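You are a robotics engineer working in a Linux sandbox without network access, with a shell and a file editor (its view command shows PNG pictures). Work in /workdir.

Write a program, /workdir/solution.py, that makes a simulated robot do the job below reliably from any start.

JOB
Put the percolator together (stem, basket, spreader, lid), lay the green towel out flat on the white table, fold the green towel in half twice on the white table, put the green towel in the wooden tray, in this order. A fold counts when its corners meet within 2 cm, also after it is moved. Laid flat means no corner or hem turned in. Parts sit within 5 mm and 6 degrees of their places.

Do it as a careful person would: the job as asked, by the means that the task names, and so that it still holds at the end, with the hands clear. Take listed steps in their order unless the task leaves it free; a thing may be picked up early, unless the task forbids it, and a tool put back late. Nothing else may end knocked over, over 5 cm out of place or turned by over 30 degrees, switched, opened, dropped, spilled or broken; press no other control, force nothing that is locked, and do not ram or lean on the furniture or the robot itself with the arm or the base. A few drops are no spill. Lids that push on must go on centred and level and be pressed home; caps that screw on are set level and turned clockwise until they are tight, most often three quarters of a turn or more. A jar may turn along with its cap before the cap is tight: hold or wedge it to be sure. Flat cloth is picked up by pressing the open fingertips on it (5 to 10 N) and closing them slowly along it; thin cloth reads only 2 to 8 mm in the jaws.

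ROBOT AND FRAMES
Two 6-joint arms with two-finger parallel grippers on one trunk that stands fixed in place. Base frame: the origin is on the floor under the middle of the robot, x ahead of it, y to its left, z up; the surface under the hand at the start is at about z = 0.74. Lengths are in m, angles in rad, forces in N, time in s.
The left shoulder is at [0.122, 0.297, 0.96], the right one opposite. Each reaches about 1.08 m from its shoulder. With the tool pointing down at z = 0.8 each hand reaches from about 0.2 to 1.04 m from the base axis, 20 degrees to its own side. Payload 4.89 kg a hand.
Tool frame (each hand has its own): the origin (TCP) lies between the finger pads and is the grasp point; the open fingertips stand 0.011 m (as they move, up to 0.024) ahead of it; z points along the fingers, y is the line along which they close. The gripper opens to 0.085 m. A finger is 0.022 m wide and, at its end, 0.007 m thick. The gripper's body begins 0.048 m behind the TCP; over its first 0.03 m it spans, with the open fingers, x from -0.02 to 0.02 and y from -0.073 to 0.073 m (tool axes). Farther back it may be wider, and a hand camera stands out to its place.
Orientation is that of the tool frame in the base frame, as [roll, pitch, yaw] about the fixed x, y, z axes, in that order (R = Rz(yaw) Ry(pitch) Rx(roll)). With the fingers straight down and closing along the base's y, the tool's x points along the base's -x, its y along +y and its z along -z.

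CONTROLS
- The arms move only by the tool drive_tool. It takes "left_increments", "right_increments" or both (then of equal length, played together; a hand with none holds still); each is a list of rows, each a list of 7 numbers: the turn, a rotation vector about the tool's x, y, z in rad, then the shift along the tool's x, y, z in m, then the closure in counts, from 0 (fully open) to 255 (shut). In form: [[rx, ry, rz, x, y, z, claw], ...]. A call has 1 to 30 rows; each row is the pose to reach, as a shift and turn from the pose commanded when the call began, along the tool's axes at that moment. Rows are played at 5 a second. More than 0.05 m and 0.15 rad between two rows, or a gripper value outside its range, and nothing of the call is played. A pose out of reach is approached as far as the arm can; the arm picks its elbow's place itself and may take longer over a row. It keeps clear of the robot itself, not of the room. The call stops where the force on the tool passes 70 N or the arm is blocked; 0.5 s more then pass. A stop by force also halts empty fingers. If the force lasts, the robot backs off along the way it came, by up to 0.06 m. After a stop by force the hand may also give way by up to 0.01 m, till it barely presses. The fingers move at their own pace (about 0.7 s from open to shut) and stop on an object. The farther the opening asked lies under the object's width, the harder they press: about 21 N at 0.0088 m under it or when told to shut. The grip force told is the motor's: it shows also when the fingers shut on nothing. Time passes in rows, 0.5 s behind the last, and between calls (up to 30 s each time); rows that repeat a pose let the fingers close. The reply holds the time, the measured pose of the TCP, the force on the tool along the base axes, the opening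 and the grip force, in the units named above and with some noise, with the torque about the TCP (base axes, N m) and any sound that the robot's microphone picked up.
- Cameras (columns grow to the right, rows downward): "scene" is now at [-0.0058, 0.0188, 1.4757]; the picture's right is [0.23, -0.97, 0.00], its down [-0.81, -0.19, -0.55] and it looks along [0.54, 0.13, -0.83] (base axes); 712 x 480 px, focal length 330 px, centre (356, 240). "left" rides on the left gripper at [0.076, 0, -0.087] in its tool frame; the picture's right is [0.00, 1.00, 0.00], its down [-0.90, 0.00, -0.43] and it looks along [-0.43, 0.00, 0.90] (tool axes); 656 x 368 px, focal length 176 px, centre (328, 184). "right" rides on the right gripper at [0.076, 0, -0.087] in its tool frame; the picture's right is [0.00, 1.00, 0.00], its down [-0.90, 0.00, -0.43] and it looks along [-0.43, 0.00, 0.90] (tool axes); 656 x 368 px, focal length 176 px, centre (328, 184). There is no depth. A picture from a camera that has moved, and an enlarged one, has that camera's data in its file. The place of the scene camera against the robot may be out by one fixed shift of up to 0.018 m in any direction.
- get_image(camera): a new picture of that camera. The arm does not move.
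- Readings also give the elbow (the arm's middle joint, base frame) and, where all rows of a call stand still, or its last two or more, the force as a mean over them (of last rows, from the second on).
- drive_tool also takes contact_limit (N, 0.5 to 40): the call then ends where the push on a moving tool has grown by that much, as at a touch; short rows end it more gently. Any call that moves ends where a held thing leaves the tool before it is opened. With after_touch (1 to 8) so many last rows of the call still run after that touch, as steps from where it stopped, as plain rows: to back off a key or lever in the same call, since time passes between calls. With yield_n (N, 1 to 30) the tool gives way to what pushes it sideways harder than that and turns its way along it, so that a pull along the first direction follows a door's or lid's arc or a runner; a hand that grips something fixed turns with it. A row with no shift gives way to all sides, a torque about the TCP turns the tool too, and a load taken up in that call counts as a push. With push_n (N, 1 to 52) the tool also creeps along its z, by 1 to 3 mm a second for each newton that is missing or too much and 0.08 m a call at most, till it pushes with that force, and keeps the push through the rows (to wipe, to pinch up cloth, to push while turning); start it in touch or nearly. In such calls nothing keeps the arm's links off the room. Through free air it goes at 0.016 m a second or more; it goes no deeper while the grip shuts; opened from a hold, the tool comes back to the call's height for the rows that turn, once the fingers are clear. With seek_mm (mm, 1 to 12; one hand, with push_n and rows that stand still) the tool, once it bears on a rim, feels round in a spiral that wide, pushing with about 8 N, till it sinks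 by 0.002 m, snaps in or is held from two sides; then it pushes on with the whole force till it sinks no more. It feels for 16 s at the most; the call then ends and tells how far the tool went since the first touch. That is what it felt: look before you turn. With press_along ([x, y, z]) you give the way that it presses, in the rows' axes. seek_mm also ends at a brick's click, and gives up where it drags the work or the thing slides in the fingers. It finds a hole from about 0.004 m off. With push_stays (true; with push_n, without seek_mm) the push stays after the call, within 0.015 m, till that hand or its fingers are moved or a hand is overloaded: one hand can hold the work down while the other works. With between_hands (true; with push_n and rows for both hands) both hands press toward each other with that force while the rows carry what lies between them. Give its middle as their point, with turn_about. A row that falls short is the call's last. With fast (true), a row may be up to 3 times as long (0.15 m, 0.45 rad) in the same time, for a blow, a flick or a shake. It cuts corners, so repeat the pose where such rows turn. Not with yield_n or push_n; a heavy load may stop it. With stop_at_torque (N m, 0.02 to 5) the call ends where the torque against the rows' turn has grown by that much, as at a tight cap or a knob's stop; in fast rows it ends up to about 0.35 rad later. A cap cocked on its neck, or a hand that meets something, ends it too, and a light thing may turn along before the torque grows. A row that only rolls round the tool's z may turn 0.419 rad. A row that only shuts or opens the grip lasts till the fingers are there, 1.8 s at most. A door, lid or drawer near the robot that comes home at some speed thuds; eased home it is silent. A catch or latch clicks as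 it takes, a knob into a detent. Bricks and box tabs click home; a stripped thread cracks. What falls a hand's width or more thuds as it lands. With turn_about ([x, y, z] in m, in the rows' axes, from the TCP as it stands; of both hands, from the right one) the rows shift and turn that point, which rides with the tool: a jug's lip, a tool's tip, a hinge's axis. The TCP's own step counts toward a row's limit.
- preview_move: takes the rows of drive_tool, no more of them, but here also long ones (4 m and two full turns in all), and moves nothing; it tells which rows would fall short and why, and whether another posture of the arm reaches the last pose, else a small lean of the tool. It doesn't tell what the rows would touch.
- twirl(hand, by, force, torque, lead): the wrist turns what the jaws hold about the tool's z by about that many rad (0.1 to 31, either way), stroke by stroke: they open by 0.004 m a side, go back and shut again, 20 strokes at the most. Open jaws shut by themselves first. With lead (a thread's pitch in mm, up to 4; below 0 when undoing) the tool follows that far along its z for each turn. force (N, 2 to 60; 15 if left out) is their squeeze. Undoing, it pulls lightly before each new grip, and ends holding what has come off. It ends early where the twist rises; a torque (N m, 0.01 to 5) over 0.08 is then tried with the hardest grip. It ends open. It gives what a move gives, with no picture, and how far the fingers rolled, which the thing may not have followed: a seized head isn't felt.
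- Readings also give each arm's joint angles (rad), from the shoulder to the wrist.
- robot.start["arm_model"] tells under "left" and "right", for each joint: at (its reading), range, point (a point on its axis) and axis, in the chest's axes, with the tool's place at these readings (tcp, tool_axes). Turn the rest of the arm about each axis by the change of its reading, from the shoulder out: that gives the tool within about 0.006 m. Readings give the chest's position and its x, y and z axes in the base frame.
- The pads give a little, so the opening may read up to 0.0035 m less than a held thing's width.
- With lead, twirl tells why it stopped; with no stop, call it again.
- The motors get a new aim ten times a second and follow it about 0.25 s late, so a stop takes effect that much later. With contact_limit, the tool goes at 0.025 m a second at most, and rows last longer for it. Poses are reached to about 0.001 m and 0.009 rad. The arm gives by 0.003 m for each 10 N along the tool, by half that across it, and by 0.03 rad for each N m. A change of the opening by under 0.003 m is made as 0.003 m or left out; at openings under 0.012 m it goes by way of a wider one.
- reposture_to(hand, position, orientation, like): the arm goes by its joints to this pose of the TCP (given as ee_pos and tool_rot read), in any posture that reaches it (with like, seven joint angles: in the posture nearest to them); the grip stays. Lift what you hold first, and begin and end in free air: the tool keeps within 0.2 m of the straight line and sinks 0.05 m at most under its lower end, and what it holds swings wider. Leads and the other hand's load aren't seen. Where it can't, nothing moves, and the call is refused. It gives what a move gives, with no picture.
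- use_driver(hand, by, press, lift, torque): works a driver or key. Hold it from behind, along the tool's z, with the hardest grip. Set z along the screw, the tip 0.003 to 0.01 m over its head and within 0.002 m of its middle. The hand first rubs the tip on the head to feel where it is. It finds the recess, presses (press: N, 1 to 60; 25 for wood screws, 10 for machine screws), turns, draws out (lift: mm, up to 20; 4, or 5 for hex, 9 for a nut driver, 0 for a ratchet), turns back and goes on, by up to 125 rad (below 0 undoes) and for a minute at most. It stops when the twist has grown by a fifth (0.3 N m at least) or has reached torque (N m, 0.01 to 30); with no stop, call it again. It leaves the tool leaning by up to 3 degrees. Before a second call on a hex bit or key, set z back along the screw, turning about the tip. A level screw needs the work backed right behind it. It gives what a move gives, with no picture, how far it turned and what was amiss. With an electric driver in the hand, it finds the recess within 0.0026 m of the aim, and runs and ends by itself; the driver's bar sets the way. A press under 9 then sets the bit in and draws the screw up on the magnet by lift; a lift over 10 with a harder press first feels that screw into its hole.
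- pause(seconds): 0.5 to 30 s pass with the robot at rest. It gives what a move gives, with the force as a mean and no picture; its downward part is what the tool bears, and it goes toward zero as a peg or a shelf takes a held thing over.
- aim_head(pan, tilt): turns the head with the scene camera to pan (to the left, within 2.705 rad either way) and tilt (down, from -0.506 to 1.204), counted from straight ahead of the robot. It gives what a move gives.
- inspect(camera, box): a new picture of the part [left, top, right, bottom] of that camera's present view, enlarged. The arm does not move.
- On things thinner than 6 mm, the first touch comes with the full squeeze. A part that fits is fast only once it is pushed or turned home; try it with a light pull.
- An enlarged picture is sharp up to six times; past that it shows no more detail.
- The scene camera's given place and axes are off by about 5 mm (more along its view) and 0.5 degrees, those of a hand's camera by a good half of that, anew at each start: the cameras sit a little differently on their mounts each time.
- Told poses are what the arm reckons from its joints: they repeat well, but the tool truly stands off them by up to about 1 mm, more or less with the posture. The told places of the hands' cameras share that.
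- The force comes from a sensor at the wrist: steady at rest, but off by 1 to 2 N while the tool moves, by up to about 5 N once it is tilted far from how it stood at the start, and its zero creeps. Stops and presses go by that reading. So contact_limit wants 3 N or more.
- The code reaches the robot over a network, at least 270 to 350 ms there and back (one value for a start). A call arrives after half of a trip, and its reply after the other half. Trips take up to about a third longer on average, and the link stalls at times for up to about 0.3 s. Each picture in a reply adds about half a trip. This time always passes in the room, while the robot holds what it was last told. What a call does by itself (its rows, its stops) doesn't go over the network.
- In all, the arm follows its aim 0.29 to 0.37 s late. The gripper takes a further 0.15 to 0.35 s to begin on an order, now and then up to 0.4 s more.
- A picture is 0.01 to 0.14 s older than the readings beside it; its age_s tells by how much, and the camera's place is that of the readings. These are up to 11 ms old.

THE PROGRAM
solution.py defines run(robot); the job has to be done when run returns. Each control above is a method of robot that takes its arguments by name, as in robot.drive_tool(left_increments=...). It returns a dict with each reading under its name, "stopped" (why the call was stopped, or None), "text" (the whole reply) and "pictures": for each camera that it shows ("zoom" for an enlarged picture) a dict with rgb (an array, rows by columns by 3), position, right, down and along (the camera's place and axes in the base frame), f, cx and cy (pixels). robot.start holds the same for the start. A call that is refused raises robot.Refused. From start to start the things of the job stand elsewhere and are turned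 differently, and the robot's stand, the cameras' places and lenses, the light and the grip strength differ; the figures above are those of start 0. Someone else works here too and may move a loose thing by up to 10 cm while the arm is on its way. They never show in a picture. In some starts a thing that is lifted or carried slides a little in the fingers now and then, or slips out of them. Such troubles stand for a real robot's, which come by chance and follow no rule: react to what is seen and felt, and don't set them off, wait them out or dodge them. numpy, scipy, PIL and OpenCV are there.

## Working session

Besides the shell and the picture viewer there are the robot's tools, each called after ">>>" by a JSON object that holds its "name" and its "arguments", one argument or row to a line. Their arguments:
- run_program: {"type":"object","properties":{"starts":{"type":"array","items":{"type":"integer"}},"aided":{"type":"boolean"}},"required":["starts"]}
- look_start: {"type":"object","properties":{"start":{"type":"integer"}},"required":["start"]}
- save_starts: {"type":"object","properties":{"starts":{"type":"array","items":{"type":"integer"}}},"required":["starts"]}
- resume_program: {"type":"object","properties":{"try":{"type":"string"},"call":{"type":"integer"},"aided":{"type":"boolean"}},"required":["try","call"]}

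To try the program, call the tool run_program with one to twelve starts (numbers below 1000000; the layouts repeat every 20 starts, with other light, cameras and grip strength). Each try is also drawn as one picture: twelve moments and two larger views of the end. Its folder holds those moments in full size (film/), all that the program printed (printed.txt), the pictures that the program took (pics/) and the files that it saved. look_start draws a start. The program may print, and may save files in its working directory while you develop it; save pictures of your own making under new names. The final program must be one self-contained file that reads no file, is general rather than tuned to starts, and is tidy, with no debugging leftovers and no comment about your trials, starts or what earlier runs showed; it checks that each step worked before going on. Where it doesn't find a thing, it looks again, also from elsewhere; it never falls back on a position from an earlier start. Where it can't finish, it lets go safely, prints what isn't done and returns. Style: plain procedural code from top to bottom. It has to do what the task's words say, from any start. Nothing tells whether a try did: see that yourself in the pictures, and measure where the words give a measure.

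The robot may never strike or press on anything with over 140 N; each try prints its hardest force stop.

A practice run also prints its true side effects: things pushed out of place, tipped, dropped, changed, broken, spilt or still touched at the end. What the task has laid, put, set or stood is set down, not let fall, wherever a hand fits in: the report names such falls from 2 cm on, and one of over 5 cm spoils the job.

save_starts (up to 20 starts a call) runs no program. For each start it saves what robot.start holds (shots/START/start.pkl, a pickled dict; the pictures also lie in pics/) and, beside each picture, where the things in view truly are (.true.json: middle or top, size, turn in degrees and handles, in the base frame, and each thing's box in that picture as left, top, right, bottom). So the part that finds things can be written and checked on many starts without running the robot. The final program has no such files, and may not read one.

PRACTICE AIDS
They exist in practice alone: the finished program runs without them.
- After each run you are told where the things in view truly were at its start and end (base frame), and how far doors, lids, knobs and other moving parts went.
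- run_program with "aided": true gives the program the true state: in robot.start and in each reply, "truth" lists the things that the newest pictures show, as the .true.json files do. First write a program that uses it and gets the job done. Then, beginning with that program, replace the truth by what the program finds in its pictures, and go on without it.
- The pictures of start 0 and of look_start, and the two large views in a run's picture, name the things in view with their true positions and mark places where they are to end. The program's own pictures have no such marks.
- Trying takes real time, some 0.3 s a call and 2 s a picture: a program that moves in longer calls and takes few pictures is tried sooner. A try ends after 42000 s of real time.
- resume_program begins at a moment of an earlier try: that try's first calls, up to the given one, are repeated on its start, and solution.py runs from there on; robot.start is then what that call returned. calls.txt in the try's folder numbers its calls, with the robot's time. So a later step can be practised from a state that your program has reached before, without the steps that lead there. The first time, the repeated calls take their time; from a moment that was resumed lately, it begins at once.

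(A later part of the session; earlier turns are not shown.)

```bash
cd /workdir && cat src/d_cloth_seeing.py src/e_cloth_moves.py
```

```text
# ---------------------------------------------------------------- seeing the towel
# The towel is checked. Along two of its hems runs the edge of a green stripe; the other two are white.

LONG, SHORT, PERIOD, STRIPE = 0.459, 0.301, 0.04, 0.017
GREEN_HEM, WHITE_HEM = -0.003, 0.02  # from such a hem to the middle of the nearest stripe
CELL = 0.002


def clear_of_things(xy):
    """How far points lie inside the bare part of the table."""
    return np.minimum(inset(S['table'], xy), -np.maximum(inset(S['board'], xy), inset(S['tray'], xy)))


def dye_map(pics, z=TABLE + 0.002):
    """A map of the towel's dye, each cell from the camera most nearly over it: 0 for white, 0.6 in a stripe, 1 where stripes cross."""
    dye, slant = 0.0, np.inf
    for pic in pics:
        rgb, seen, xy = plan_view(pic, S['table']['at'], TABLE_SIZE, CELL, z)
        seen &= inset(S['board'], xy) < -0.008
        r, g, b = np.log(rgb + 6).transpose(2, 0, 1)
        hue = 1.6 * g - r - 0.6 * b
        hue = np.maximum(seen * (hue - np.median(hue[seen] if seen.any() else hue)), -0.03).astype(np.float32)
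        ground = cv2.blur(cv2.morphologyEx(cv2.blur(hue, (5, 5)), cv2.MORPH_OPEN, np.ones((27, 27))), (15, 15))
        here_slant = np.where(seen, np.linalg.norm(xy - pic['position'][:2], axis=2), np.inf)
        dye, slant = np.where(here_slant < slant, hue - ground, dye), np.minimum(here_slant, slant)
    full = max(0.4, np.percentile(dye[dye > 0.1], 90)) if np.any(dye > 0.1) else 1.0
    dye = np.interp(dye / full, [0.06, 0.18, 0.35, 0.85], [0, 0.6, 0.7, 1]).astype(np.float32)
    _, patch = cv2.connectedComponents(cv2.dilate((dye > 0.4).astype(np.uint8), np.ones((11, 11))))
    crossings = np.bincount(patch[dye > 0.9], minlength=patch.max() + 1)
    dye *= crossings[patch] > max(30, 0.1 * crossings.max())
    covered = cv2.morphologyEx((dye > 0.35).astype(np.uint8), cv2.MORPH_CLOSE, cv2.getStructuringElement(cv2.MORPH_ELLIPSE, (19, 19)))
    return {'dye': dye, 'known': np.isfinite(slant), 'xy': xy, 'points': xy[dye > 0.45], 'spread': covered.sum() * CELL ** 2 / (LONG * SHORT)}


def dye_at(cloth, xy, layer='dye'):
    return sample(np.asarray(cloth[layer], np.float32), ((xy - cloth['xy'][0, 0]) / CELL + 0.5)[..., ::-1])


def weave(a, b, firsts):
    """The dye at distances a and b inside two hems."""
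    sa, sb = [np.clip((STRIPE / 2 - np.abs((t - first + PERIOD / 2) % PERIOD - PERIOD / 2)) / 0.004 + 0.5, 0, 1) for t, first in zip((a, b), firsts)]
    return (np.clip(np.minimum(a, b) / 0.004 + 0.5, 0, 1) * (0.6 * (sa + sb) - 0.2 * sa * sb)).astype(np.float32)


def find_corners(cloth, least=0.55):
    """Corners that lie open on the table, best first. Seen from a corner, the cloth lies left of its first hem."""
    points = cloth['points']
    if len(points) < 20:
        return []
    t = np.arange(-14, 29) * CELL
    a, b = np.meshgrid(t, t, indexing='ij')
    weight = (np.exp(-(a * a + b * b) / (2 * 0.03 ** 2)) * np.where(np.minimum(a, b) < 0, 2, 1)).astype(np.float32)
    models = [weave(a, b, (i, j)) for i in (GREEN_HEM, WHITE_HEM) for j in (GREEN_HEM, WHITE_HEM)]
    rough = []
    for turn in np.radians(np.arange(0, 360, 6)):
        U = np.array([heading(turn), perp(heading(turn))])
        spans = [np.arange(along.min() - 0.06, along.max() + 0.07, CELL) for along in (points @ U.T).T]
        grid = np.dstack(np.meshgrid(*spans, indexing='ij')) @ U
        dye = dye_at(cloth, grid)
        power = cv2.matchTemplate(dye * dye, weight, cv2.TM_CCORR)
        for kind, model in enumerate(models):
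            score = (2 * cv2.matchTemplate(dye, weight * model, cv2.TM_CCORR) - power) / (weight * model ** 2).sum()
            rows, cols = np.nonzero((score == cv2.dilate(score, np.ones((15, 15)))) & (score > 0.25))
            rough += [(score[r, c], kind, grid[r + 14, c + 14], turn) for r, c in zip(rows, cols)]
    tried, found = [], []
    for rigid, kind, at, turn in sorted(rough, key=lambda r: -r[0]):
        if len(tried) < 30 and all(k != kind or apart(at, p) > 0.012 for k, p in tried):
            tried.append((kind, at))
            scale = np.sqrt(weight / (weight * models[kind] ** 2).sum())

            def misses(x):
                u, v = x[4] * heading(x[2]), x[5] * heading(x[3])
                gaps = scale * (dye_at(cloth, at + 0.03 * x[:2] + a[..., None] * u + b[..., None] * v) - models[kind])
                return np.append(gaps, 0.35 * np.array([x[3] - x[2] - QUARTER, x[4] - 1, x[5] - 1, 2 * max(0, x[4] - 1), 2 * max(0, x[5] - 1)]))
            best = least_squares(lambda x: misses(x + [-1, -1, turn - 1, turn + QUARTER - 1, 0, 0]), np.ones(6), diff_step=0.02, max_nfev=12)
            x = best.x + [-1, -1, turn - 1, turn + QUARTER - 1, 0, 0]
            found.append({'at': at + 0.03 * x[:2], 'hems': [heading(x[2]), heading(x[3])], 'score': 0.6 * (1 - 2 * best.cost) + 0.4 * rigid, 'fit': rigid, 'kind': kind})
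    corners = []
    for corner in sorted(found, key=lambda c: -c['score']):
        seen = dye_at(cloth, corner['at'] + 0.015 * np.mgrid[-1:2, -1:2].T, 'known').mean() > 0.85
        if seen and corner['score'] > least and all(apart(corner['at'], c['at']) > 0.035 for c in corners):
            corners.append(corner)
    return corners


def far_tip(cloth, origin):
    """The cloth's farthest end from a point, told like a corner; for where no corner lies open."""
    points = cloth['points']
    end = points[np.linalg.norm(points - origin, axis=1).argmax()]
    inward = bearing(points[np.linalg.norm(points - end, axis=1) < 0.06].mean(0) - end)
    return {'at': end, 'hems': [heading(inward - 0.4), heading(inward + 0.4)], 'score': 0.5}


def open_hems(corners):
    """The pairs of corners with a whole hem between them, each with that hem's length."""
    pairs = [(a, b, b['at'] - a['at']) for a in corners for b in corners]
    return [(a, b, size) for a, b, d in pairs for size in (LONG, SHORT)
            if -0.045 < np.linalg.norm(d) - size < 0.015 and min(a['hems'][0] @ unit(d), -b['hems'][1] @ unit(d)) > 0.92]


def soft(image, width):
    return cv2.GaussianBlur(np.asarray(image, np.float32), (0, 0), width / CELL)


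def fit_sheet(cloth):
    """Lays the whole towel's weave onto the map. Gives its rectangle, with its 'rim' (the hems, counter-clockwise and a long
    one first, as twenty points each from the corner on) and the 'flaws' at these points: over 1 where something is turned in."""
    a, b = np.meshgrid(*[np.arange(-0.02, size + 0.021, CELL) for size in (LONG, SHORT)], indexing='ij')
    within = np.clip(np.minimum(LONG - a, SHORT - b) / 0.004 + 0.5, 0, 1).astype(np.float32)
    middle, _, rough = cv2.minAreaRect(cloth['points'].astype(np.float32))
    wide = np.dstack(np.meshgrid(*[np.arange(-0.08, size + 0.081, CELL) - size / 2 for size in (LONG, SHORT)], indexing='ij'))
    models, best = [within * weave(a, b, (i, j)) for i in (GREEN_HEM, LONG - GREEN_HEM) for j in (GREEN_HEM, SHORT - GREEN_HEM)], (-1,)
    for turn in np.radians(rough + np.add.outer([0, 90], np.arange(-12, 13, 2))).ravel():
        U = np.array([heading(turn), perp(heading(turn))])
        grid = middle + 0.985 * wide @ U
        for model in models:
            _, score, _, (col, row) = cv2.minMaxLoc(cv2.matchTemplate(dye_at(cloth, grid), model, cv2.TM_CCOEFF_NORMED))
            best = max(best, (score, model, U, grid[row:row + a.shape[0], col:col + a.shape[1]]), key=lambda t: t[0])
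    _, model, U, place = best
    slopes = np.gradient(soft(model, 0.004), CELL)
    for width in np.geomspace(0.07, 0.018, 16):
        gap = soft(model - dye_at(cloth, place), 0.004)
        place = place + np.dstack([soft(g * gap, width) / (soft(g * g, width) + 60) for g in slopes]) @ U
    dye = dye_at(cloth, place)
    found = np.minimum(cv2.dilate(dye, np.ones((3, 3))), model)
    ends = np.array([[0, 0], [LONG, 0], [LONG, SHORT], [0, SHORT]])
    rim = ends[:, None] + np.linspace(0, 1, 21)[:-1, None] * (np.roll(ends, -1, 0) - ends)[:, None]
    cells = ((rim + 0.02) / CELL + 0.5)[..., ::-1]
    tips, hems = [sample(1 - (soft(found, width) + 0.005) / (soft(model, width) + 0.005), cells) for width in (0.006, 0.011)]
    rim = sample(place.astype(np.float32), cells)
    short = np.array([LONG, SHORT] * 2) - np.linalg.norm(np.roll(rim[:, 0], -1, 0) - rim[:, 0], axis=1)
    flaws = np.maximum(hems / 0.55, np.maximum(short, np.roll(short, 1))[:, None] / 0.025 * (np.arange(20) == 0))
    flaws[:, 0] = np.maximum(flaws[:, 0], tips[:, 0] / 0.42)
    dbg_sheet(rim, tips, hems, short)
    return {'at': rim[::2, 10].mean(0), 'turn': bearing(rim[2, 10] - rim[0, 10]) - QUARTER, 'size': np.array([LONG, SHORT]), 'rim': rim, 'flaws': flaws}


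# ---------------------------------------------------------------- handling cloth
# A hold tells how the cloth is carried: 'way' is the bearing along which it would be laid down, with the cloth
# trailing behind; 'hands' gives each hand's distance to the left of that line, and its yaw counted from it.

SHUT = fingertips(0)


def pointing(xy, height, yaw, lean):
    """The pose with the shut fingertips this high over a point."""
    q = pose(xy, TABLE + height, yaw, lean)
    return shifted(q, -SHUT * axes(q)[:, 2])


def reaching(hand, xy, height, yaw, most=1.3):
    """The pose with the shut fingertips this high over a point, leaning no more than the arm needs."""
    outward, best = unit(xy - np.array([0.06, 0.42 * SIDE[hand]])), (-9, None)
    for lean in np.arange(0, most + 0.01, 0.13):
        q = pointing(xy, height, yaw, lean * outward * (1 if apart(xy, [0.06, 0.42 * SIDE[hand]]) > 0.45 else -1))
        best = max(best, (room(hand, q), q), key=lambda b: b[0])
        if best[0] >= 0.025:
            break
    return best[1]


def tip(hand):
    return here(hand)[:3] + SHUT * axes(here(hand))[:, 2]


def holding(hold, middle, height, way, most=1.3):
    """The hands' poses in a hold."""
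    return {h: reaching(h, middle + beside * perp(heading(way)), height, way + yaw, most) for h, (beside, yaw) in hold['hands'].items()}


def present_hold(hands, way):
    middle = np.mean([tip(h)[:2] for h in hands], 0)
    return {'way': way, 'middle': middle, 'hands': {h: ((tip(h)[:2] - middle) @ perp(heading(way)), here(h)[3] - way) for h in hands}}


def reverse(hold):
    return dict(hold, way=hold['way'] + np.pi, hands={h: (-beside, yaw - np.pi) for h, (beside, yaw) in hold['hands'].items()})


def lay_profile(length, last):
    """Distances still to go and heights, for laying down cloth that hangs this long: it brushes the table, and is then paid out."""
    rest = (length - 0.047 - last) / 0.88
    steps = [(rest + 0.14, length + 0.02), (rest + 0.12, length), (rest + 0.06, length - 0.017), (rest, length - 0.047)]
    return steps + [(rest * t, last + 0.88 * rest * t) for t in (0.67, 0.33, 0)]


def plan_lay(holds, length, width, wish, last):
    """The best of these holds, with the way and the end point for laying cloth on the bare table, and the poses that do it.
    wish gives a further cost for the laid cloth's middle and way."""
    profile, options = lay_profile(length, last), []
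    ends = np.mgrid[0.3:0.95:0.025, -0.5:0.6:0.02].reshape(2, -1).T
    along, across = [t.reshape(-1, 1) for t in np.mgrid[0:1:9j, -0.5:0.5:7j]]
    for way in np.arange(24) * np.pi / 12:
        u = heading(way)
        sheet = across * width * perp(u)
        clear = clear_of_things(ends[:, None] + sheet + (0.035 - along * (length + 0.035)) * u).min(1)
        swept = ends[:, None] + sheet - along * profile[0][0] * u
        off = np.minimum(np.linalg.norm(swept - S['pot'][:2], axis=2) - 0.1, inset(S['table'], swept) - 0.01).min(1)
        cost = 30 * np.maximum(0, 0.025 - clear) + 30 * np.maximum(0, -off) + 2 * np.maximum(0, -clear_of_things(swept).min(1)) + wish(ends - length / 2 * u, way)
        for hold in holds:
            turn = wrap(way - hold['way'])
            options += [(cost[k] + 0.03 * abs(turn), hold, hold['way'] + turn, ends[k]) for k in np.argsort(cost)[:60:4]]
    best = (np.inf,)
    for cost, hold, way, end in sorted(options, key=lambda o: o[0]):
        if cost >= best[0]:
            break
        start, keys = end - profile[0][0] * heading(way), []
        steps = [(end - s * heading(way), height, way, 1.3 if s else 0.27) for s, height in profile]
        steps[:0] = [(hold['middle'] + t * (start - hold['middle']), profile[0][1], hold['way'] + t * (way - hold['way'])) for t in (0.2, 0.4, 0.6, 0.8)]
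        for step in steps[::-1]:
            keys.insert(0, holding(hold, *step))
            cost += 30 * max(0, 0.02 - margin(keys[0])) + (0.02 if keys[1:] else 0.5) * max(np.hypot(*q[4:]) for q in keys[0].values())
            if cost >= best[0]:
                break
        else:
            best = (cost, keys, end, way)
    return best


def bring(goals, width=0.085):
    """Takes empty hands to their poses, together or one after the other, whichever keeps them clear. True if they arrived."""
    def worst(legs):
        now, least = dict(S['asked']), 0.015
        for leg in legs:
            least = min(least, *(margin({**now, **{h: now[h] + t * (q - now[h]) for h, q in leg.items()}}) for t in np.arange(1, 8) / 8))
            now.update(leg)
        return least
    low = {h: at_height(here(h), TABLE + 0.12) for h in goals if here(h)[2] < TABLE + 0.12}
    if low:
        move(low)
    high, rest = [{h: at_height(q, max(q[2], 1.0)) for h, q in poses.items()} for poses in (goals, {h: here(h) for h in goals})]
    aside, routes = {h: parking(h) for h in goals}, [[goals], [rest, high, goals]]
    for steps in ([high, high], [aside, high, high], [aside, aside, high, high]):
        routes += [[rest] + [{h: step[h]} for h, step in zip(2 * order, steps) if h in goals] + [goals] for order in (HANDS, HANDS[::-1])]
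    route = next((legs for legs in routes if worst(legs) >= 0.015), None) or max(routes, key=worst)
    now, keys = {h: here(h) for h in goals}, []
    for leg in route:
        keys.append(now := {**now, **leg})
    return worst(route) > -0.008 and follow(keys, width=width)


def pinch(goals, width, force, floor=TABLE):
    """Presses the open fingertips on the cloth and closes them slowly along it."""
    move({h: [at_height(q, floor + 0.07), at_height(q, floor + fingertips(width) + 0.005)] for h, q in goals.items()}, width=width, step=0.03)
    move({h: here(h) for h in goals}, hold=4, push_n=min(force, 8))
    for _ in range(4):
        if play({h: [(here(h), w) for w in (*np.arange(width, 0.019, -0.0065), 0.016)] for h in goals}, push_n=force):
            break
        width = min(opening(h) for h in goals)
    for _ in range(2):
        if move({h: here(h) for h in goals}, width=0.0, push_n=force):
            break
    dbg_pinched(goals)


def has_cloth(*hands):
    return all(opening(h) > 0.0012 for h in hands)


def open_out(ways, width, height=0.002):
    """Lets go just over the table, each hand giving way so that its pleat opens toward that side."""
    play({h: [(pose(tip(h)[:2] + 0.3 * w * way, TABLE + height + fingertips(w), here(h)[3]) if np.hypot(*here(h)[4:]) < 0.02 else
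               shifted(here(h), [*(0.3 * w * way), TABLE + height + 0.002 + fingertips(w) - SHUT - tip(h)[2]]), w) for w in np.linspace(0, width, 6)] for h, way in ways.items()})
    move({h: shifted(here(h), 0.08 * UP) for h in ways})


def jaws_over(q, width):
    """For a leaning hand, the pose with the jaws this wide that keeps the lower fingertip where it is with them shut."""
    _, y, z = axes(q).T
    return shifted(q, width / 2 * y * np.sign(y[2]) + (SHUT - fingertips(width)) * z)


def slip_off(hand):
    """Opens a leaning hand, and draws its lower finger out from under the cloth."""
    play({hand: [(jaws_over(here(hand), w), w) for w in (0, 0.015, 0.03, 0.03)]})
    move({hand: [shifted(here(hand), [*(-s * unit(here(hand)[4:])), z]) for s, z in ((0.035, 0.012), (0.05, 0.08))]}, step=0.015)


def follow(keys, **options):
    return move({h: [key[h] for key in keys] for h in keys[0]}, **options)


def lay(holds, length, width, wish, last=0.008):
    """Lifts the held cloth till it hangs, carries it to a free place and lays it down. Gives the way it was laid, or None."""
    cost, keys, end, way = plan_lay(holds, length, width, wish, last)
    dbg('  lay', cost, 'end', end, 'way', way, 'margin', min(margin(key) for key in keys))
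    if follow(keys[:5], step=0.035, turn=0.1, hold=4) and has_cloth(*keys[0]):
        dbg_scene('hanging')
        if follow(keys[5:], step=0.025, turn=0.1, hold=1) and has_cloth(*keys[0]):
            dbg_scene('laid')
            return way
    return None


def let_lie():
    """Lets go of cloth that has been pinched but not lifted."""
    hands = [h for h in HANDS if tip(h)[2] < TABLE + 0.03]
    if hands:
        open_out({h: np.zeros(2) for h in hands}, 0.06, 0.004)


def put_down():
    """Lowers whatever the hands hold onto the table and lets go."""
    hands = [h for h in HANDS if S['width'][h] < 0.012]
    if hands:
        move({h: reaching(h, tip(h)[:2], 0.025 + 0.03 * (clear_of_things(tip(h)[:2]) < 0.03), here(h)[3]) for h in hands}, step=0.03)
        move({h: here(h) for h in hands}, width=0.05, hold=2)
        move({h: shifted(here(h), 0.1 * UP) for h in hands})


def stretch(hold):
    """Draws the two hands apart till the cloth between them is taut. Gives the hold as it then is."""
    def spread(span):
        return dict(hold, hands={h: (math.copysign(span / 2, beside), yaw) for h, (beside, yaw) in hold['hands'].items()})
    span = apart(tip('left')[:2], tip('right')[:2])
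    spots = [(S['middle'] + [dx, 0], hold['way'] + turn) for turn in np.radians(np.arange(-90, 91, 15)) for dx in (0, -0.05, 0.05)]

    def cost(middle, way):
        steps = [(span, hold['middle'] + t * (middle - hold['middle']), hold['way'] + t * (way - hold['way'])) for t in (0.5, 1)] + [(0.53, middle, way)]
        return abs(way - hold['way']) + apart(middle, S['middle']) + 100 * sum(max(0, 0.025 - margin(holding(spread(d), m, 0.2, w, 0.4))) for d, m, w in steps)
    middle, way = min(spots, key=lambda spot: cost(*spot))
    keys = [holding(hold, hold['middle'] + t * (middle - hold['middle']), height, hold['way'] + t * (way - hold['way']), 0.4) for t, height in ((0, 0.1), (0.5, 0.2), (1, 0.2))]
    follow(keys, step=0.03, turn=0.1, hold=2)
    dbg_scene('slack')
    move(holding(spread(0.55), middle, 0.2, way, 0.4), step=0.005, contact_limit=3)
    span = apart(tip('left')[:2], tip('right')[:2])
    dbg('  taut', span, S['last']['left_force'], S['last']['right_force'], '%.4f %.4f' % (opening('left'), opening('right')))
    dbg_scene('taut')
    return dict(spread(span - 0.012), middle=middle, way=way), span


def placed(point, stop):
    """Where a point, given in a rectangle's own axes, lies with the rectangle at [x, y, turn]."""
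    return stop[:2] + np.asarray(point) @ np.array([heading(stop[2]), perp(heading(stop[2]))])


def between(stops):
    """A way through these stops, [x, y, turn] each, in short steps."""
    steps = [np.linspace(a, b, math.ceil(max(apart(a[:2], b[:2]) / 0.06, abs(a[2] - b[2]) / 0.16, 0.1)) + 1)[1:] for a, b in zip(stops, stops[1:])]
    return np.concatenate([stops[:1], *steps])


def push_along(keys, width):
    """Presses the fingertips lightly on the cloth and takes it along through these poses. True if they got there."""
    if min(margin(key) for key in keys) < 0 or not bring({h: at_height(q, TABLE + 0.08) for h, q in keys[0].items()}, width):
        return False
    move({h: shifted(q, 0.005 * UP) for h, q in keys[0].items()}, step=0.02)
    arrived = move({h: here(h) for h in keys[0]}, hold=4, push_n=4)
    arrived = arrived and follow([{h: at_height(q, here(h)[2]) for h, q in key.items()} for key in keys[1:]], step=0.015, turn=0.08, hold=1, push_n=4)
    move({h: shifted(here(h), 0.06 * UP) for h in keys[0]})
    return arrived


def slide(box, stops, keep_in=0.04):
    """Slides flat cloth through these stops under the fingertips of both hands. True if it got there."""
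    path, options = between(np.array([[*box['at'], box['turn']], *stops])), []
    for middle in np.mgrid[-0.12:0.13:0.03, -0.09:0.1:0.03].reshape(2, -1).T:
        for half in (r * heading(a) for r in (0.08, 0.1, 0.13, 0.16) for a in np.arange(16) * np.pi / 8):
            if np.all(np.abs(middle) + np.abs(half) < box['size'] / 2 - keep_in):
                options += [(np.linalg.norm(middle) - np.linalg.norm(half) + 0.01 * abs(yaw), middle, half, yaw) for yaw in (0, -QUARTER)]
    best, level = (np.inf,), (path[:, 2].min() + path[:, 2].max()) / 2
    for cost, middle, half, yaw in sorted(options, key=lambda o: o[0]):
        keys = [{h: pose(placed(middle + SIDE[h] * half, stop), TABLE + SHUT + 0.001, stop[2] - level + SIDE[h] * yaw) for h in HANDS} for stop in path]
        for key in keys[-1:] + keys[::3] + keys[1::3] + keys[2::3]:
            if cost < best[0]:
                cost += 30 * max(0, 0.015 - margin(key), *(0.03 - inset(S['table'], q[:2]) for q in key.values())) + 5 * max(0, 0.08 + key['right'][1] - key['left'][1])
        best = min(best, (cost, keys), key=lambda b: b[0])
    cost, keys = best
    dbg('  slide', cost, path[0], *stops, 'hands', *[keys[0][h][:4] for h in HANDS])
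    return push_along(keys, 0.0)


def shift(box, at, turn, keep_in=0.04):
    """Slides flat cloth to a place and turn, turning it where it has room. Gives its rectangle, or None."""
    rim = np.concatenate([rectangle(box['size'])[0][::12, :2], box['size'] / 2 * CORNERS])

    def cost(spot):
        swept = np.array([placed(rim, stop) for stop in between(np.array([[*box['at'], box['turn']], [*spot, box['turn']], [*spot, turn], [*at, turn]]))])
        return apart(spot, box['at']) + apart(spot, at) + 30 * np.maximum(0, 0.012 - clear_of_things(swept)).max(1).sum()
    spot = min((S['middle'] * [0, 1] + d for d in np.mgrid[0.5:0.79:0.02, -0.06:0.061:0.01].reshape(2, -1).T), key=cost)
    turns = np.linspace(box['turn'], turn, 2 + (abs(turn - box['turn']) > 1.9))
    for step in turns[1:]:
        if not slide(box, [[*spot, box['turn']], [*spot, step]] + [[*at, turn]] * int(step == turns[-1]), keep_in):
            return None
        box = dict(box, at=spot, turn=step)
    return dict(box, at=np.array(at))
```

```bash
cd /workdir && cat src/f_flatten.py
```

```text
# ---------------------------------------------------------------- laying the towel flat

INSET_ALONG, INSET_ACROSS = 0.032, 0.011  # where a corner is pinched: along one hem, and in from it


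def find_work_place():
    """Notes the middle of the bare lane between the board and the tray."""
    edges = [S[k]['at'][1] - side * np.abs(heading(S[k]['turn'])[::-1]) @ S[k]['size'] / 2 for k, side in (('board', 1), ('tray', -1))]
    S['middle'] = np.array([max(0.55, S['table']['at'][0] - 0.15), np.mean(edges)])


def look_at_towel(height=0.002):
    """The dye map from both hands' cameras, side by side over the work place."""
    for z, radius in ((1.1, 0.22), (1.2, 0.5)):
        spots = {h: S['middle'] + [0.03, SIDE[h] * 0.12] for h in HANDS}
        bring({h: camera_over(h, spots[h], z, SIDE[h] * QUARTER) for h in HANDS})
        cloth = dye_map([picture(h, np.append(spots[h] + [0, SIDE[h] * 0.04], TABLE), radius) for h in HANDS], TABLE + height)
        if len(cloth['points']) > 1500:
            return cloth
    raise Unfinished('the towel was not found on the table')


def still_there(hand, cloth, xy):
    """Whether the cloth under the hand still lies as it did in the map."""
    now = dye_map([picture(hand, np.append(xy, TABLE), 0.1)])
    patch = xy + np.mgrid[-0.06:0.06:41j, -0.06:0.06:41j].T
    seen = (dye_at(now, patch, 'known') > 0.99) & (dye_at(cloth, patch, 'known') > 0.99)
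    new = dye_at(now, patch)[seen]
    alike = max((new * old).sum() / (0.5 * (new * new + old * old).sum() + 1e-6) for old in (dye_at(cloth, patch + d)[seen] for d in 0.003 * np.mgrid[-1:2, -1:2].reshape(2, -1).T))
    dbg('  still there', alike, seen.mean())
    return alike > 0.75


def corner_pinches(hand, corner, held):
    """The poses for pinching a corner so that it can hang by this hem: the jaws close along the other one."""
    along, across = corner['hems'][1 - held], corner['hems'][held]
    xy = corner['at'] + INSET_ALONG * along + INSET_ACROSS * across
    yaws = wrap(bearing(along) + QUARTER * np.array([-1, 1]))
    return [reaching(hand, xy, 0.005, yaw, 0.14) for yaw in yaws]


def fit_for(poses):
    """How well these pinching poses can be reached: zero at best."""
    clear = min(clear_of_things(q[:2]) for q in poses.values())
    return 20 * min(0, margin(poses) - 0.015) + 10 * np.clip(clear - 0.035, -0.03, 0) - 0.02 * sum(abs(q[3] - SIDE[h] * 0.5) for h, q in poses.items())


def take_hold(poses, cloth=None, pinches=((0.045, 7), (0.06, 10))):
    """Pinches at these poses; with a map, only if the cloth still lies so. True if the hands then hold cloth."""
    for width, force in pinches:
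        if not bring({h: at_height(q, TABLE + 0.11) for h, q in poses.items()}):
            return False
        if cloth and not all(still_there(h, cloth, q[:2]) for h, q in poses.items()):
            return False
        pinch(poses, width, force)
        move({h: shifted(here(h), 0.012 * UP) for h in poses})
        dbg_pinched(poses)
        poses, cloth = {h: q for h, q in poses.items() if not has_cloth(h)}, None
        if not poses:
            return True
        move({h: here(h) for h in poses}, width=width, hold=1)
    return False


def other(hand):
    return HANDS[hand == 'left']


def trail_out(hand, way):
    """Lets the towel hang from one hand, and draws it out on the table for the other one."""
    base = np.array([0.06, -0.42 * SIDE[hand]])

    def wish(middles, way):
        far = [np.linalg.norm(middles + s * heading(way) - base, axis=1) for s in (-0.25, 0.0)]
        return 10 * np.maximum(0, np.maximum(*far) - 0.82) + 10 * np.maximum(0, 0.36 - far[0]) + 0.3 * (1 - SIDE[hand] * math.sin(way))
    return lay([present_hold([hand], way)], 0.5, 0.2, wish, 0.015)


def in_the_middle(middles, way):
    return 0.5 * np.linalg.norm(middles - S['middle'], axis=1) + 0.1 * abs(math.sin(way)) + 0.1 * math.cos(way) + 0.1


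def hang_out(outward):
    """With a corner in each hand, draws the towel taut and lays it down. outward gives each hand's yaw counted
    from its corner's point. Gives the way that it was laid, or None."""
    line = unit(tip('left')[:2] - tip('right')[:2])
    hold = present_hold(HANDS, bearing(line) - QUARTER)
    hold['hands'] = {h: (beside, yaw + np.clip(wrap(bearing(SIDE[h] * line) + outward[h] - here(h)[3]), -0.8, 0.8)) for h, (beside, yaw) in hold['hands'].items()}
    hold, span = stretch(hold)
    if not has_cloth(*HANDS):
        return None
    return lay([hold, reverse(hold)], (LONG if span < 0.32 else SHORT) - 0.045, span + 0.03, in_the_middle)


def open_by_corners(cloth, corners):
    """Takes the towel hand over hand. Drawn out by any point, it trails a corner; laid down by these two, it trails that corner's neighbours.
    Gives the way that it was last laid, or None."""
    corners = corners[:3] + [far_tip(cloth, S['middle'] + 0.5 * heading(a)) for a in np.arange(4) * QUARTER]
    tries = [(h, c, q) for h in HANDS for c in corners for held in (0, 1) for q in corner_pinches(h, c, held)]
    hand, corner, q = max(tries, key=lambda t: t[1]['score'] + fit_for({t[0]: t[2]}) + 0.05 * SIDE[t[0]] * (t[2][1] - S['middle'][1]))
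    park(other(hand))
    outward = {hand: q[3] - bearing(-sum(corner['hems']))}
    way = trail_out(hand, bearing(-sum(corner['hems']))) if take_hold({hand: q}) else None
    for last in (False, True):
        if way is None:
            return None
        held, hand = tip(hand)[:2], other(hand)
        spot = (held + tip(hand)[:2]) / 2 - 0.16 * heading(way) if last else held - 0.36 * heading(way)
        if last:
            open_out({hand: heading(way)}, 0.045)
        bring({hand: camera_over(hand, spot, 1.1, SIDE[hand] * QUARTER, room_beside)})
        cloth = dye_map([picture(hand, np.append(spot, TABLE), 0.24)])
        if len(cloth['points']) < 500:
            return None
        end = far_tip(cloth, spot + 2 * heading(way) if last else held)
        corners = [c for c in find_corners(cloth) if apart(c['at'], end['at']) < 0.025 or last and (held - c['at']) @ heading(way) > 0.1 and apart(c['at'], held) > 0.19]
        dbg_corners(cloth, corners + [end])
        tries = [(c, q) for c in corners + [end] for q in corner_pinches(hand, c, int(np.argmax(c['hems'] @ (held - c['at']))))]
        corner, q = max(tries, key=lambda t: t[0]['score'] + fit_for({hand: t[1]}))
        outward[hand] = q[3] - bearing(-sum(corner['hems']))
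        way = hang_out(outward) if take_hold({hand: q}) else None
    if way is not None:
        open_out({h: heading(way) for h in HANDS}, 0.045)
    return way


def spread_out(cloth):
    """Lays the towel down anew, by the corners of a hem if one lies open. Gives the way that it was laid, or None."""
    corners, tries = find_corners(cloth), []
    dbg_corners(cloth, corners)
    for a, b, size in open_hems(corners):
        for ends in (HANDS, HANDS[::-1]):
            tries += [(min(a['score'], b['score']) + fit_for(dict(zip(ends, (qa, qb)))), dict(zip(ends, (qa, qb))), size, bearing(b['at'] - a['at']) - QUARTER)
                      for qa in corner_pinches(ends[0], a, 0) for qb in corner_pinches(ends[1], b, 1)]
    worth, poses, size, way = max(tries, key=lambda t: t[0], default=(0, 0, 0, 0))
    dbg('  by hem', worth, size, way)
    if worth < 0.5 or cloth['spread'] < 0.58:
        return open_by_corners(cloth, corners)
    if not take_hold(poses, cloth):
        return None
    hold = present_hold(HANDS, way)
    hold['hands'] = {h: (math.copysign(size / 2 - INSET_ACROSS - 0.006, beside), np.pi * (yaw // np.pi) + QUARTER) for h, (beside, yaw) in hold['hands'].items()}
    way = lay([hold], LONG + SHORT - size - 0.048, size, in_the_middle)
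    if way is not None:
        open_out({h: heading(way) for h in HANDS}, 0.045)
    return way


def comb(sheet, way, overhang):
    """Slides the hem that faces this way out over the table's edge and back, which opens what is turned under."""
    side = round((way - sheet['turn']) / QUARTER)
    turn = sheet['turn'] + wrap(S['table']['turn'] + np.pi - sheet['turn'] - side * QUARTER)
    edge = S['middle'] - [inset(dict(S['table'], size=[TABLE_SIZE[0], 9]), S['middle']), 0]
    out = edge + [sheet['size'][side % 2] / 2 - overhang, 0]
    if abs(turn - sheet['turn']) > 0.3:
        sheet = shift(sheet, S['middle'], turn, 0.05)
    if sheet:
        slide(sheet, [[*S['middle'], turn], [*out, turn], [*S['middle'], turn]], 0.045)


def smooth(sheet):
    """Strokes each corner outward, so that a tip that is turned over or stands up is laid down."""
    corners = sheet['rim'][:, 0]
    for i, corner in enumerate(corners):
        out = unit(unit(corner - corners[i - 1]) + unit(corner - corners[i - 3]))
        yaws = wrap(bearing(out) + QUARTER * np.array([-1, 1]))
        hand, yaw = max(((h, yaw) for h in HANDS for yaw in yaws), key=lambda t: min(room(t[0], pose(corner, TABLE + SHUT, t[1])), 0.05) + 0.02 * SIDE[t[0]] * out[1] - 0.002 * abs(t[1]))
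        stroke = [(-0.045, 0.02), (-0.04, 0.003), (0.02, 0.003), (0.02, 0.05)]
        if sheet['flaws'][i, 0] > 1:
            stroke[:0] = [(-0.055, 0.02), (-0.05, 0.003), (-0.02, 0.003), (-0.005, 0.008), (0.015, 0.008), (0.015, 0.03)]
        keys = [reaching(hand, corner + s * out, height, yaw, 0.14) for s, height in stroke]
        if min(room_beside(hand, q) for q in keys) < 0.03:
            park(other(hand))
        if min(room_beside(hand, q) for q in keys) > 0 and clear_of_things(corner + 0.02 * out) > 0.02 and bring({hand: at_height(keys[0], TABLE + 0.08)}, 0.0):
            move({hand: keys}, step=0.012)
            dbg_scene('smoothed')


def lay_flat():
    """Works on the towel till it lies flat with nothing turned in. Gives its map and its rectangle."""
    laid, combed, smoothed = None, 0, False
    for _ in range(18):
        cloth = look_at_towel()
        dbg('LOOK', _, '#%d' % S['n'], 'spread', cloth['spread'])
        sheet = fit_sheet(cloth)
        flaws = sheet['flaws'] * (sheet['flaws'] > 1)
        if cloth['spread'] < (0.88 if laid is None else 0.7) or (smoothed and combed > 2 and flaws.any()):
            laid, combed, smoothed = spread_out(cloth), 0, False
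            put_down()
        elif laid is not None:
            comb(sheet, laid, 0.06 if cloth['spread'] > 0.9 else 0.13)
            laid, combed = None, 1
        elif not smoothed:
            smooth(sheet)
            smoothed = True
        elif flaws.any():
            ways = sheet['turn'] + QUARTER * np.arange(-1, 3)
            comb(sheet, ways[np.argmax(flaws.sum(1) + np.roll(flaws[:, 0], -1) - 0.3 * np.cos(ways))], 0.06)
            combed, smoothed = combed + 1, False
        else:
            return cloth, sheet
    raise Unfinished('the towel does not lie flat')
```

```bash
cd /workdir && cat src/g_fold.py src/z_run.py
```

```text
# ---------------------------------------------------------------- folding the towel
# A pack is the rectangle that the folded towel covers. Its spine is the newest fold, and runs along its longer side.

HALVED, QUARTERED = np.array([0.297, 0.224]), np.array([0.224, 0.148])


def find_pack(cloth, facing):
    """The pack whose spine faces about this way. Its 'corners' run counter-clockwise, the spine's ends first; 'most' is the most that it measures."""
    middle, sides, angle = cv2.minAreaRect(cloth['points'].astype(np.float32))
    turn = facing + QUARTER + wrap(2 * (math.radians(angle) + QUARTER * (sides[0] > sides[1]) - facing)) / 2
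    local, corners = (cloth['points'] - middle) @ np.array([heading(turn), perp(heading(turn))]).T, []
    for signs in CORNERS:
        a, b = (local * signs).T
        corners.append(placed(signs * [a[b > b.max() - 0.06].max(), b[a > a.max() - 0.06].max()], np.array([*middle, turn])))
    sides = np.roll(corners, -1, 0) - corners
    lengths = np.linalg.norm(sides, axis=1).reshape(2, 2)
    dbg_pack(corners, lengths, cloth['spread'])
    return {'at': np.mean(corners, 0), 'turn': bearing(sides[0] - sides[2]), 'size': lengths.mean(0), 'most': lengths.max(0), 'corners': np.array(corners), 'cloth': cloth}


def look_at_pack(facing, layers):
    return find_pack(look_at_towel(0.002 * layers), facing)


def is_folded(pack, size):
    """Whether the layers lie on each other: then they cover a rectangle of this size, and no more."""
    return np.all(pack['most'] < size + [0.014, 0.012]) and np.all(pack['size'] > size - 0.02) and pack['cloth']['spread'] * LONG * SHORT > 0.8 * np.prod(pack['size'])


def middle_hold(sheet):
    """The best poses for pinching both ends of the flat towel's middle line: how well they can be reached, the hold's way, and the poses."""
    options, ends = [], sheet['rim'][::2, 10]
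    for way in wrap(sheet['turn'] + np.array([0, np.pi])):
        for yaws in ((-1, 1), (1, 1), (-1, -1)):
            hold = {'hands': {h: (SIDE[h] * 0.1125, yaw * QUARTER) for h, yaw in zip(HANDS, yaws)}}
            poses = holding(hold, ends.mean(0), 0.005, way, 0)
            options.append((fit_for(poses) - 0.1 * (yaws[0] == yaws[1]), way, poses))
    return max(options, key=lambda o: o[0])


def first_fold(cloth, sheet):
    """Lifts the towel by its middle line, so that its halves hang evenly, and lays them down together. Gives the pack, or None."""
    for _ in range(3):
        worth, way, poses = middle_hold(sheet)
        dbg('FOLD', worth, way, sheet['at'])
        if worth < -0.25:
            shift(sheet, S['middle'], sheet['turn'] - wrap(2 * sheet['turn']) / 2)
        elif take_hold(poses, cloth, ((0.034, 9), (0.04, 12))):
            break
        let_lie()
        cloth = look_at_towel()
        sheet = fit_sheet(cloth)
    else:
        return None
    hold, spot = present_hold(HANDS, way), turning_spot()
    move(holding(hold, hold['middle'], 0.24, way), step=0.025)
    dbg_scene('lifted')
    way = lay([hold, reverse(hold)], 0.213, SHORT, lambda middles, way: np.linalg.norm(middles - spot[:2], axis=1) + 0.3 * abs(wrap(way + QUARTER - spot[2])))
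    if way is None:
        return None
    open_out({h: heading(way) for h in HANDS}, 0.03)
    pack = look_at_pack(way, 2)
    return pack if is_folded(pack, HALVED) else None


def spine_closing(q, width):
    """The poses and openings by which a leaning hand scoops up a spine."""
    return [(shifted(jaws_over(q, w), -0.7 * w * unit(q[4:])), w) for w in (*np.arange(width, 0.0149, -0.007), 0, 0)]


def take_spine(hand, q, width):
    """Feels for the table in front of a spine, and scoops the spine up. True if it is held."""
    closing = spine_closing(q, width)
    before = closing[0][0]
    move({hand: shifted(before, 0.008 * UP)}, width=width, step=0.03)
    move({hand: shifted(before, -0.004 * UP)}, step=0.002, contact_limit=3)
    dbg('  touched', here(hand)[2] - before[2], S['last'][hand + '_force'])
    play({hand: [(shifted(q, (here(hand)[2] - before[2] + 0.001) * UP), w) for q, w in closing]})
    dbg_pinched([hand])
    return has_cloth(hand)


def turning_over(corners):
    """The poses of the second fold. The right hand takes the spine's near end and raises the near edge. The left one gets its lower
    finger under both layers there, and runs along the edge to the corner. Then both turn the near half over onto the far one."""
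    near_end, far_end, far, near = corners
    u, v, far_v = unit(far + far_end - near - near_end), unit(near - near_end), unit(far - far_end)
    way = bearing(u)
    grip = pointing(near_end + 0.013 * u + 0.018 * v, 0.006, way, 0.8 * perp(u))
    grip[3] += np.pi * (way < arm_points('right', grip)[4])
    along = [({'left': jaws_over(pointing(near - s * v + deep * u, 0.0075, way - QUARTER, 0.82 * u), w), 'right': shifted(grip, [*(give * v + inward * u), z])}, w)
             for s, deep, w, give, inward, z in ((0.13, -0.008, 0.05, 0, 0, 0.002), (0.13, -0.008, 0.05, 0.033, 0.015, 0.079), (0.13, 0.025, 0.05, 0.031, 0.015, 0.079),
                                                 (0.1, 0.023, 0.04, 0.004, 0.006, 0.054), (0.06, 0.023, 0.03, -0.005, 0.001, 0.024), (0.022, 0.023, 0.025, -0.006, 0.001, 0.018),
                                                 (0.022, 0.023, 0.0, -0.006, 0.001, 0.018))]
    ends = {'left': far - 0.024 * u - 0.022 * far_v, 'right': far_end - 0.013 * u + 0.012 * far_v}
    over = [{'left': pointing(ends['left'] - to_go * u, height, way - QUARTER, (0.82 - 1.2 * t) * u),
             'right': pointing(ends['right'] - 1.08 * to_go * u, 1.07 * height, grip[3] - np.pi * t, 0.8 * perp(u))}
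            for t, to_go, height in ((0.2, 0.2, 0.064), (0.42, 0.142, 0.12), (0.55, 0.11, 0.13), (0.75, 0.06, 0.088), (0.92, 0.02, 0.043), (1, 0.002, 0.015))]
    return grip, along, over


def room_to_turn_over(corners):
    grip, along, over = turning_over(corners)
    off = {h: shifted(q, [*(-0.04 * unit(q[4:])), 0.015]) for h, q in over[-1].items()}
    return min(room('right', spine_closing(grip, 0.036)[0][0]), room('left', along[0][0]['left']), *(margin(key) for key in (along[-1][0], over[2], off)))


def turning_spot():
    """The place and turn of the halved towel that leave the arms most room for the second fold."""
    def worth(spot):
        corners = placed(CORNERS * HALVED / 2, spot)
        clear = clear_of_things(np.linspace(corners, np.roll(corners, 1, 0), 8)).min()
        return min(clear - 0.01, room_to_turn_over(corners) if clear > 0.02 else 0)
    return max(np.mgrid[0.58:0.71:0.02, -0.06:0.07:0.02, 0:0.6:np.pi / 12].reshape(3, -1).T + [0, S['middle'][1], 0], key=worth)


def turn_over(grip, along, over):
    """Plays the second fold, and lets go. True if the near half was carried all the way over."""
    if not take_spine('right', grip, 0.036):
        slip_off('right')
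        return False
    steps = [({h: here(h) for h in HANDS}, 0.05)] + along
    paths = {h: [(a[h] + t * (b[h] - a[h]), (wa + t * (wb - wa)) * (h == 'left')) for (a, wa), (b, wb) in zip(steps, steps[1:]) for t in (0.25, 0.5, 0.75, 1)] for h in HANDS}
    held = play(paths) and move(along[-1][0], hold=1) and has_cloth(*HANDS)
    dbg_pinched(HANDS)
    dbg_snap('left', 'shut')
    turned = held and follow(over, step=0.02, hold=1)
    dbg_snap('left', 'down')
    if not turned:
        move({h: shifted(here(h), min(0, TABLE + 0.02 - tip(h)[2]) * UP) for h in HANDS}, step=0.02)
    for h in HANDS:
        slip_off(h)
    return turned


def second_fold(pack):
    """Turns the near half of the halved towel over onto the far one. Gives the new pack, or None."""
    for _ in range(5):
        grip, along, over = turning_over(pack['corners'])
        dbg('TURN OVER', room_to_turn_over(pack['corners']), pack['at'], pack['turn'])
        if room_to_turn_over(pack['corners']) < 0.012 or clear_of_things(pack['corners']).min() < 0.02:
            spot = turning_spot()
            shift(pack, spot[:2], pack['turn'] + wrap(spot[2] - pack['turn']), 0.03)
        elif (bring({'left': shifted(along[0][0]['left'], [0, 0.05, 0.06]), 'right': shifted(spine_closing(grip, 0.036)[0][0], 0.09 * UP)})
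              and still_there('right', pack['cloth'], pack['corners'][0]) and turn_over(grip, along, over)):
            pack = look_at_pack(pack['turn'] + np.pi, 4)
            return pack if is_folded(pack, QUARTERED) else None
        pack = look_at_pack(pack['turn'] - QUARTER, 2)
        if not is_folded(pack, HALVED):
            break
    return None


# ---------------------------------------------------------------- putting the towel in the tray

def look_at_tray():
    """Finds the tray anew, and gives the dye map of what lies in and round it."""
    for z in (1.06, 1.2):
        park('left')
        bring({'right': camera_over('right', S['tray']['at'] - [0.03, 0], z, 0, room_beside)})
        pic = picture('right', np.append(S['tray']['at'], TABLE), z - 0.82)
        maps = mosaic([pic], S['tray']['at'], (0.7, 0.7), 0.003, TRAY_RIM)
        tray = find_rectangle(maps, TRAY_SIZE, S['tray']['turn'] + np.radians(np.arange(-30, 31, 2)), maps['tint'] < -0.1)
        dbg('  tray', tray['score'], tray['at'] - S['tray']['at'], tray['turn'] - S['tray']['turn'])
        if tray['score'] > 0.4:
            S['tray'] = tray
            return dye_map([pic], TABLE + 0.012)
    raise Unfinished('the tray was not found again')


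def swivel(pack, to, turn):
    """Slides and turns the folded towel under the right hand's open fingers."""
    stops = between(np.array([[*pack['at'], pack['turn']], [*to, pack['turn'] + turn]]))
    paths = [[pose(stop[:2], TABLE + fingertips(0.085) + 0.005, stop[2] + yaw) for stop in stops] for yaw in QUARTER * np.arange(-7, 8, 2)]
    park('left')
    push_along([{'right': q} for q in max(paths, key=lambda path: min(room('right', q) for q in path))], 0.085)


def carry_to_tray(pack, inward):
    """Takes the folded towel by its spine and draws it over the tray's long rim. True if it was laid down in there."""
    way = inward + wrap(pack['turn'] - QUARTER - inward)
    spine, entry = pack['corners'][:2].mean(0) - 0.018 * heading(way), S['tray']['at'] - 0.19 * heading(inward)
    steps = [(spine, 0.006, way), (spine + 0.1 * (entry - spine), 0.025, way), (entry, 0.045, inward)]
    steps += [(S['tray']['at'] - s * heading(inward), height, inward) for s, height in ((0.16, 0.06), (0.1, 0.066), (0.05, 0.058), (0.0, 0.04), (-0.064, 0.032))]
    paths = [[pointing(xy, height, w + yaw, -0.8 * heading(w)) for xy, height, w in steps] for yaw in (QUARTER, -QUARTER, 3 * QUARTER)]
    keys = max(paths, key=lambda path: min(0.02, *(room('right', q) for q in path)))
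    dbg('CARRY', way, inward, min(room_beside('right', q) for q in keys))
    if not (bring({'left': parking('left'), 'right': shifted(spine_closing(keys[0], 0.043)[0][0], 0.09 * UP)}) and still_there('right', pack['cloth'], spine)):
        return False
    arrived = take_spine('right', keys[0], 0.043)
    dbg_snap('right', 'shut')
    arrived = arrived and move({'right': keys[1:]}, step=0.02, turn=0.1) and has_cloth('right')
    dbg_snap('right', 'in')
    slip_off('right')
    return arrived


def put_away(pack):
    """Puts the folded towel in the tray. True once it is seen to lie in there, still folded."""
    look_at_tray()
    for _ in range(5):
        inward = wrap(2 * S['tray']['turn']) / 2 - QUARTER
        spot, turn = S['tray']['at'] - 0.31 * heading(inward), wrap(inward + QUARTER - pack['turn'])
        if abs(turn) > 0.2 or apart(spot, pack['at']) > 0.04:
            swivel(pack, spot, turn)
        elif carry_to_tray(pack, inward):
            cloth = look_at_tray()
            return len(cloth['points']) > 500 and is_folded(find_pack(cloth, inward), QUARTERED) and inset(S['tray'], cloth['points']).min() > 0.005
        pack = look_at_pack(inward, 4)
        if not is_folded(pack, QUARTERED):
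            break
    return False


def fetch_from_tray():
    """Takes the towel out of the tray, if it lies in there, and draws it out on the table."""
    points = look_at_tray()['points']
    points = points[inset(S['tray'], points) > 0.05]
    if len(points) > 300:
        q = pose(points[np.linalg.norm(points - points.mean(0), axis=1).argmin()], TABLE + 0.12)
        if bring({'right': q}):
            pinch({'right': q}, 0.045, 7, TABLE + 0.02)
            trail_out('right', bearing(S['middle'] - q[:2]))
            put_down()


# ---------------------------------------------------------------- the job

def do_towel(to_do):
    """Lays the towel flat, folds it twice and puts it away; where a step turns out badly, it starts over."""
    steps = list(to_do)
    find_work_place()
    for tries in range(4):
        if tries:
            to_do[:] = steps
            put_down()
            fetch_from_tray()
        cloth, sheet = lay_flat()
        dbg_towel('FLAT')
        to_do.pop(0)
        pack = first_fold(cloth, sheet)
        pack = pack and second_fold(pack)
        if pack:
            to_do.pop(0)
            if put_away(pack):
                to_do.pop(0)
                return
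    raise Unfinished('the towel did not stay evenly folded')


def stand_clear():
    """Puts down any cloth that is still held, and takes both hands away."""
    try:
        if S.get('assembled'):
            put_down()
        bring({h: parking(h) for h in HANDS})
    except S['robot'].Refused as trouble:
        print(f'The hands could not be taken away: {trouble}')


def run(robot):
    to_do = ['put the percolator together', 'lay the towel flat', 'fold the towel twice', 'put the towel in the tray']
    begin(robot)
    try:
        survey()
        park('right')
        assemble()
        to_do.pop(0)
        do_towel(to_do)
        print('The job is done.')
    except (Unfinished, robot.Refused) as trouble:
        print(f'Stopped, because {trouble}. Not done: {", ".join(to_do)}.')
    stand_clear()
    dbg('END', to_do)
```

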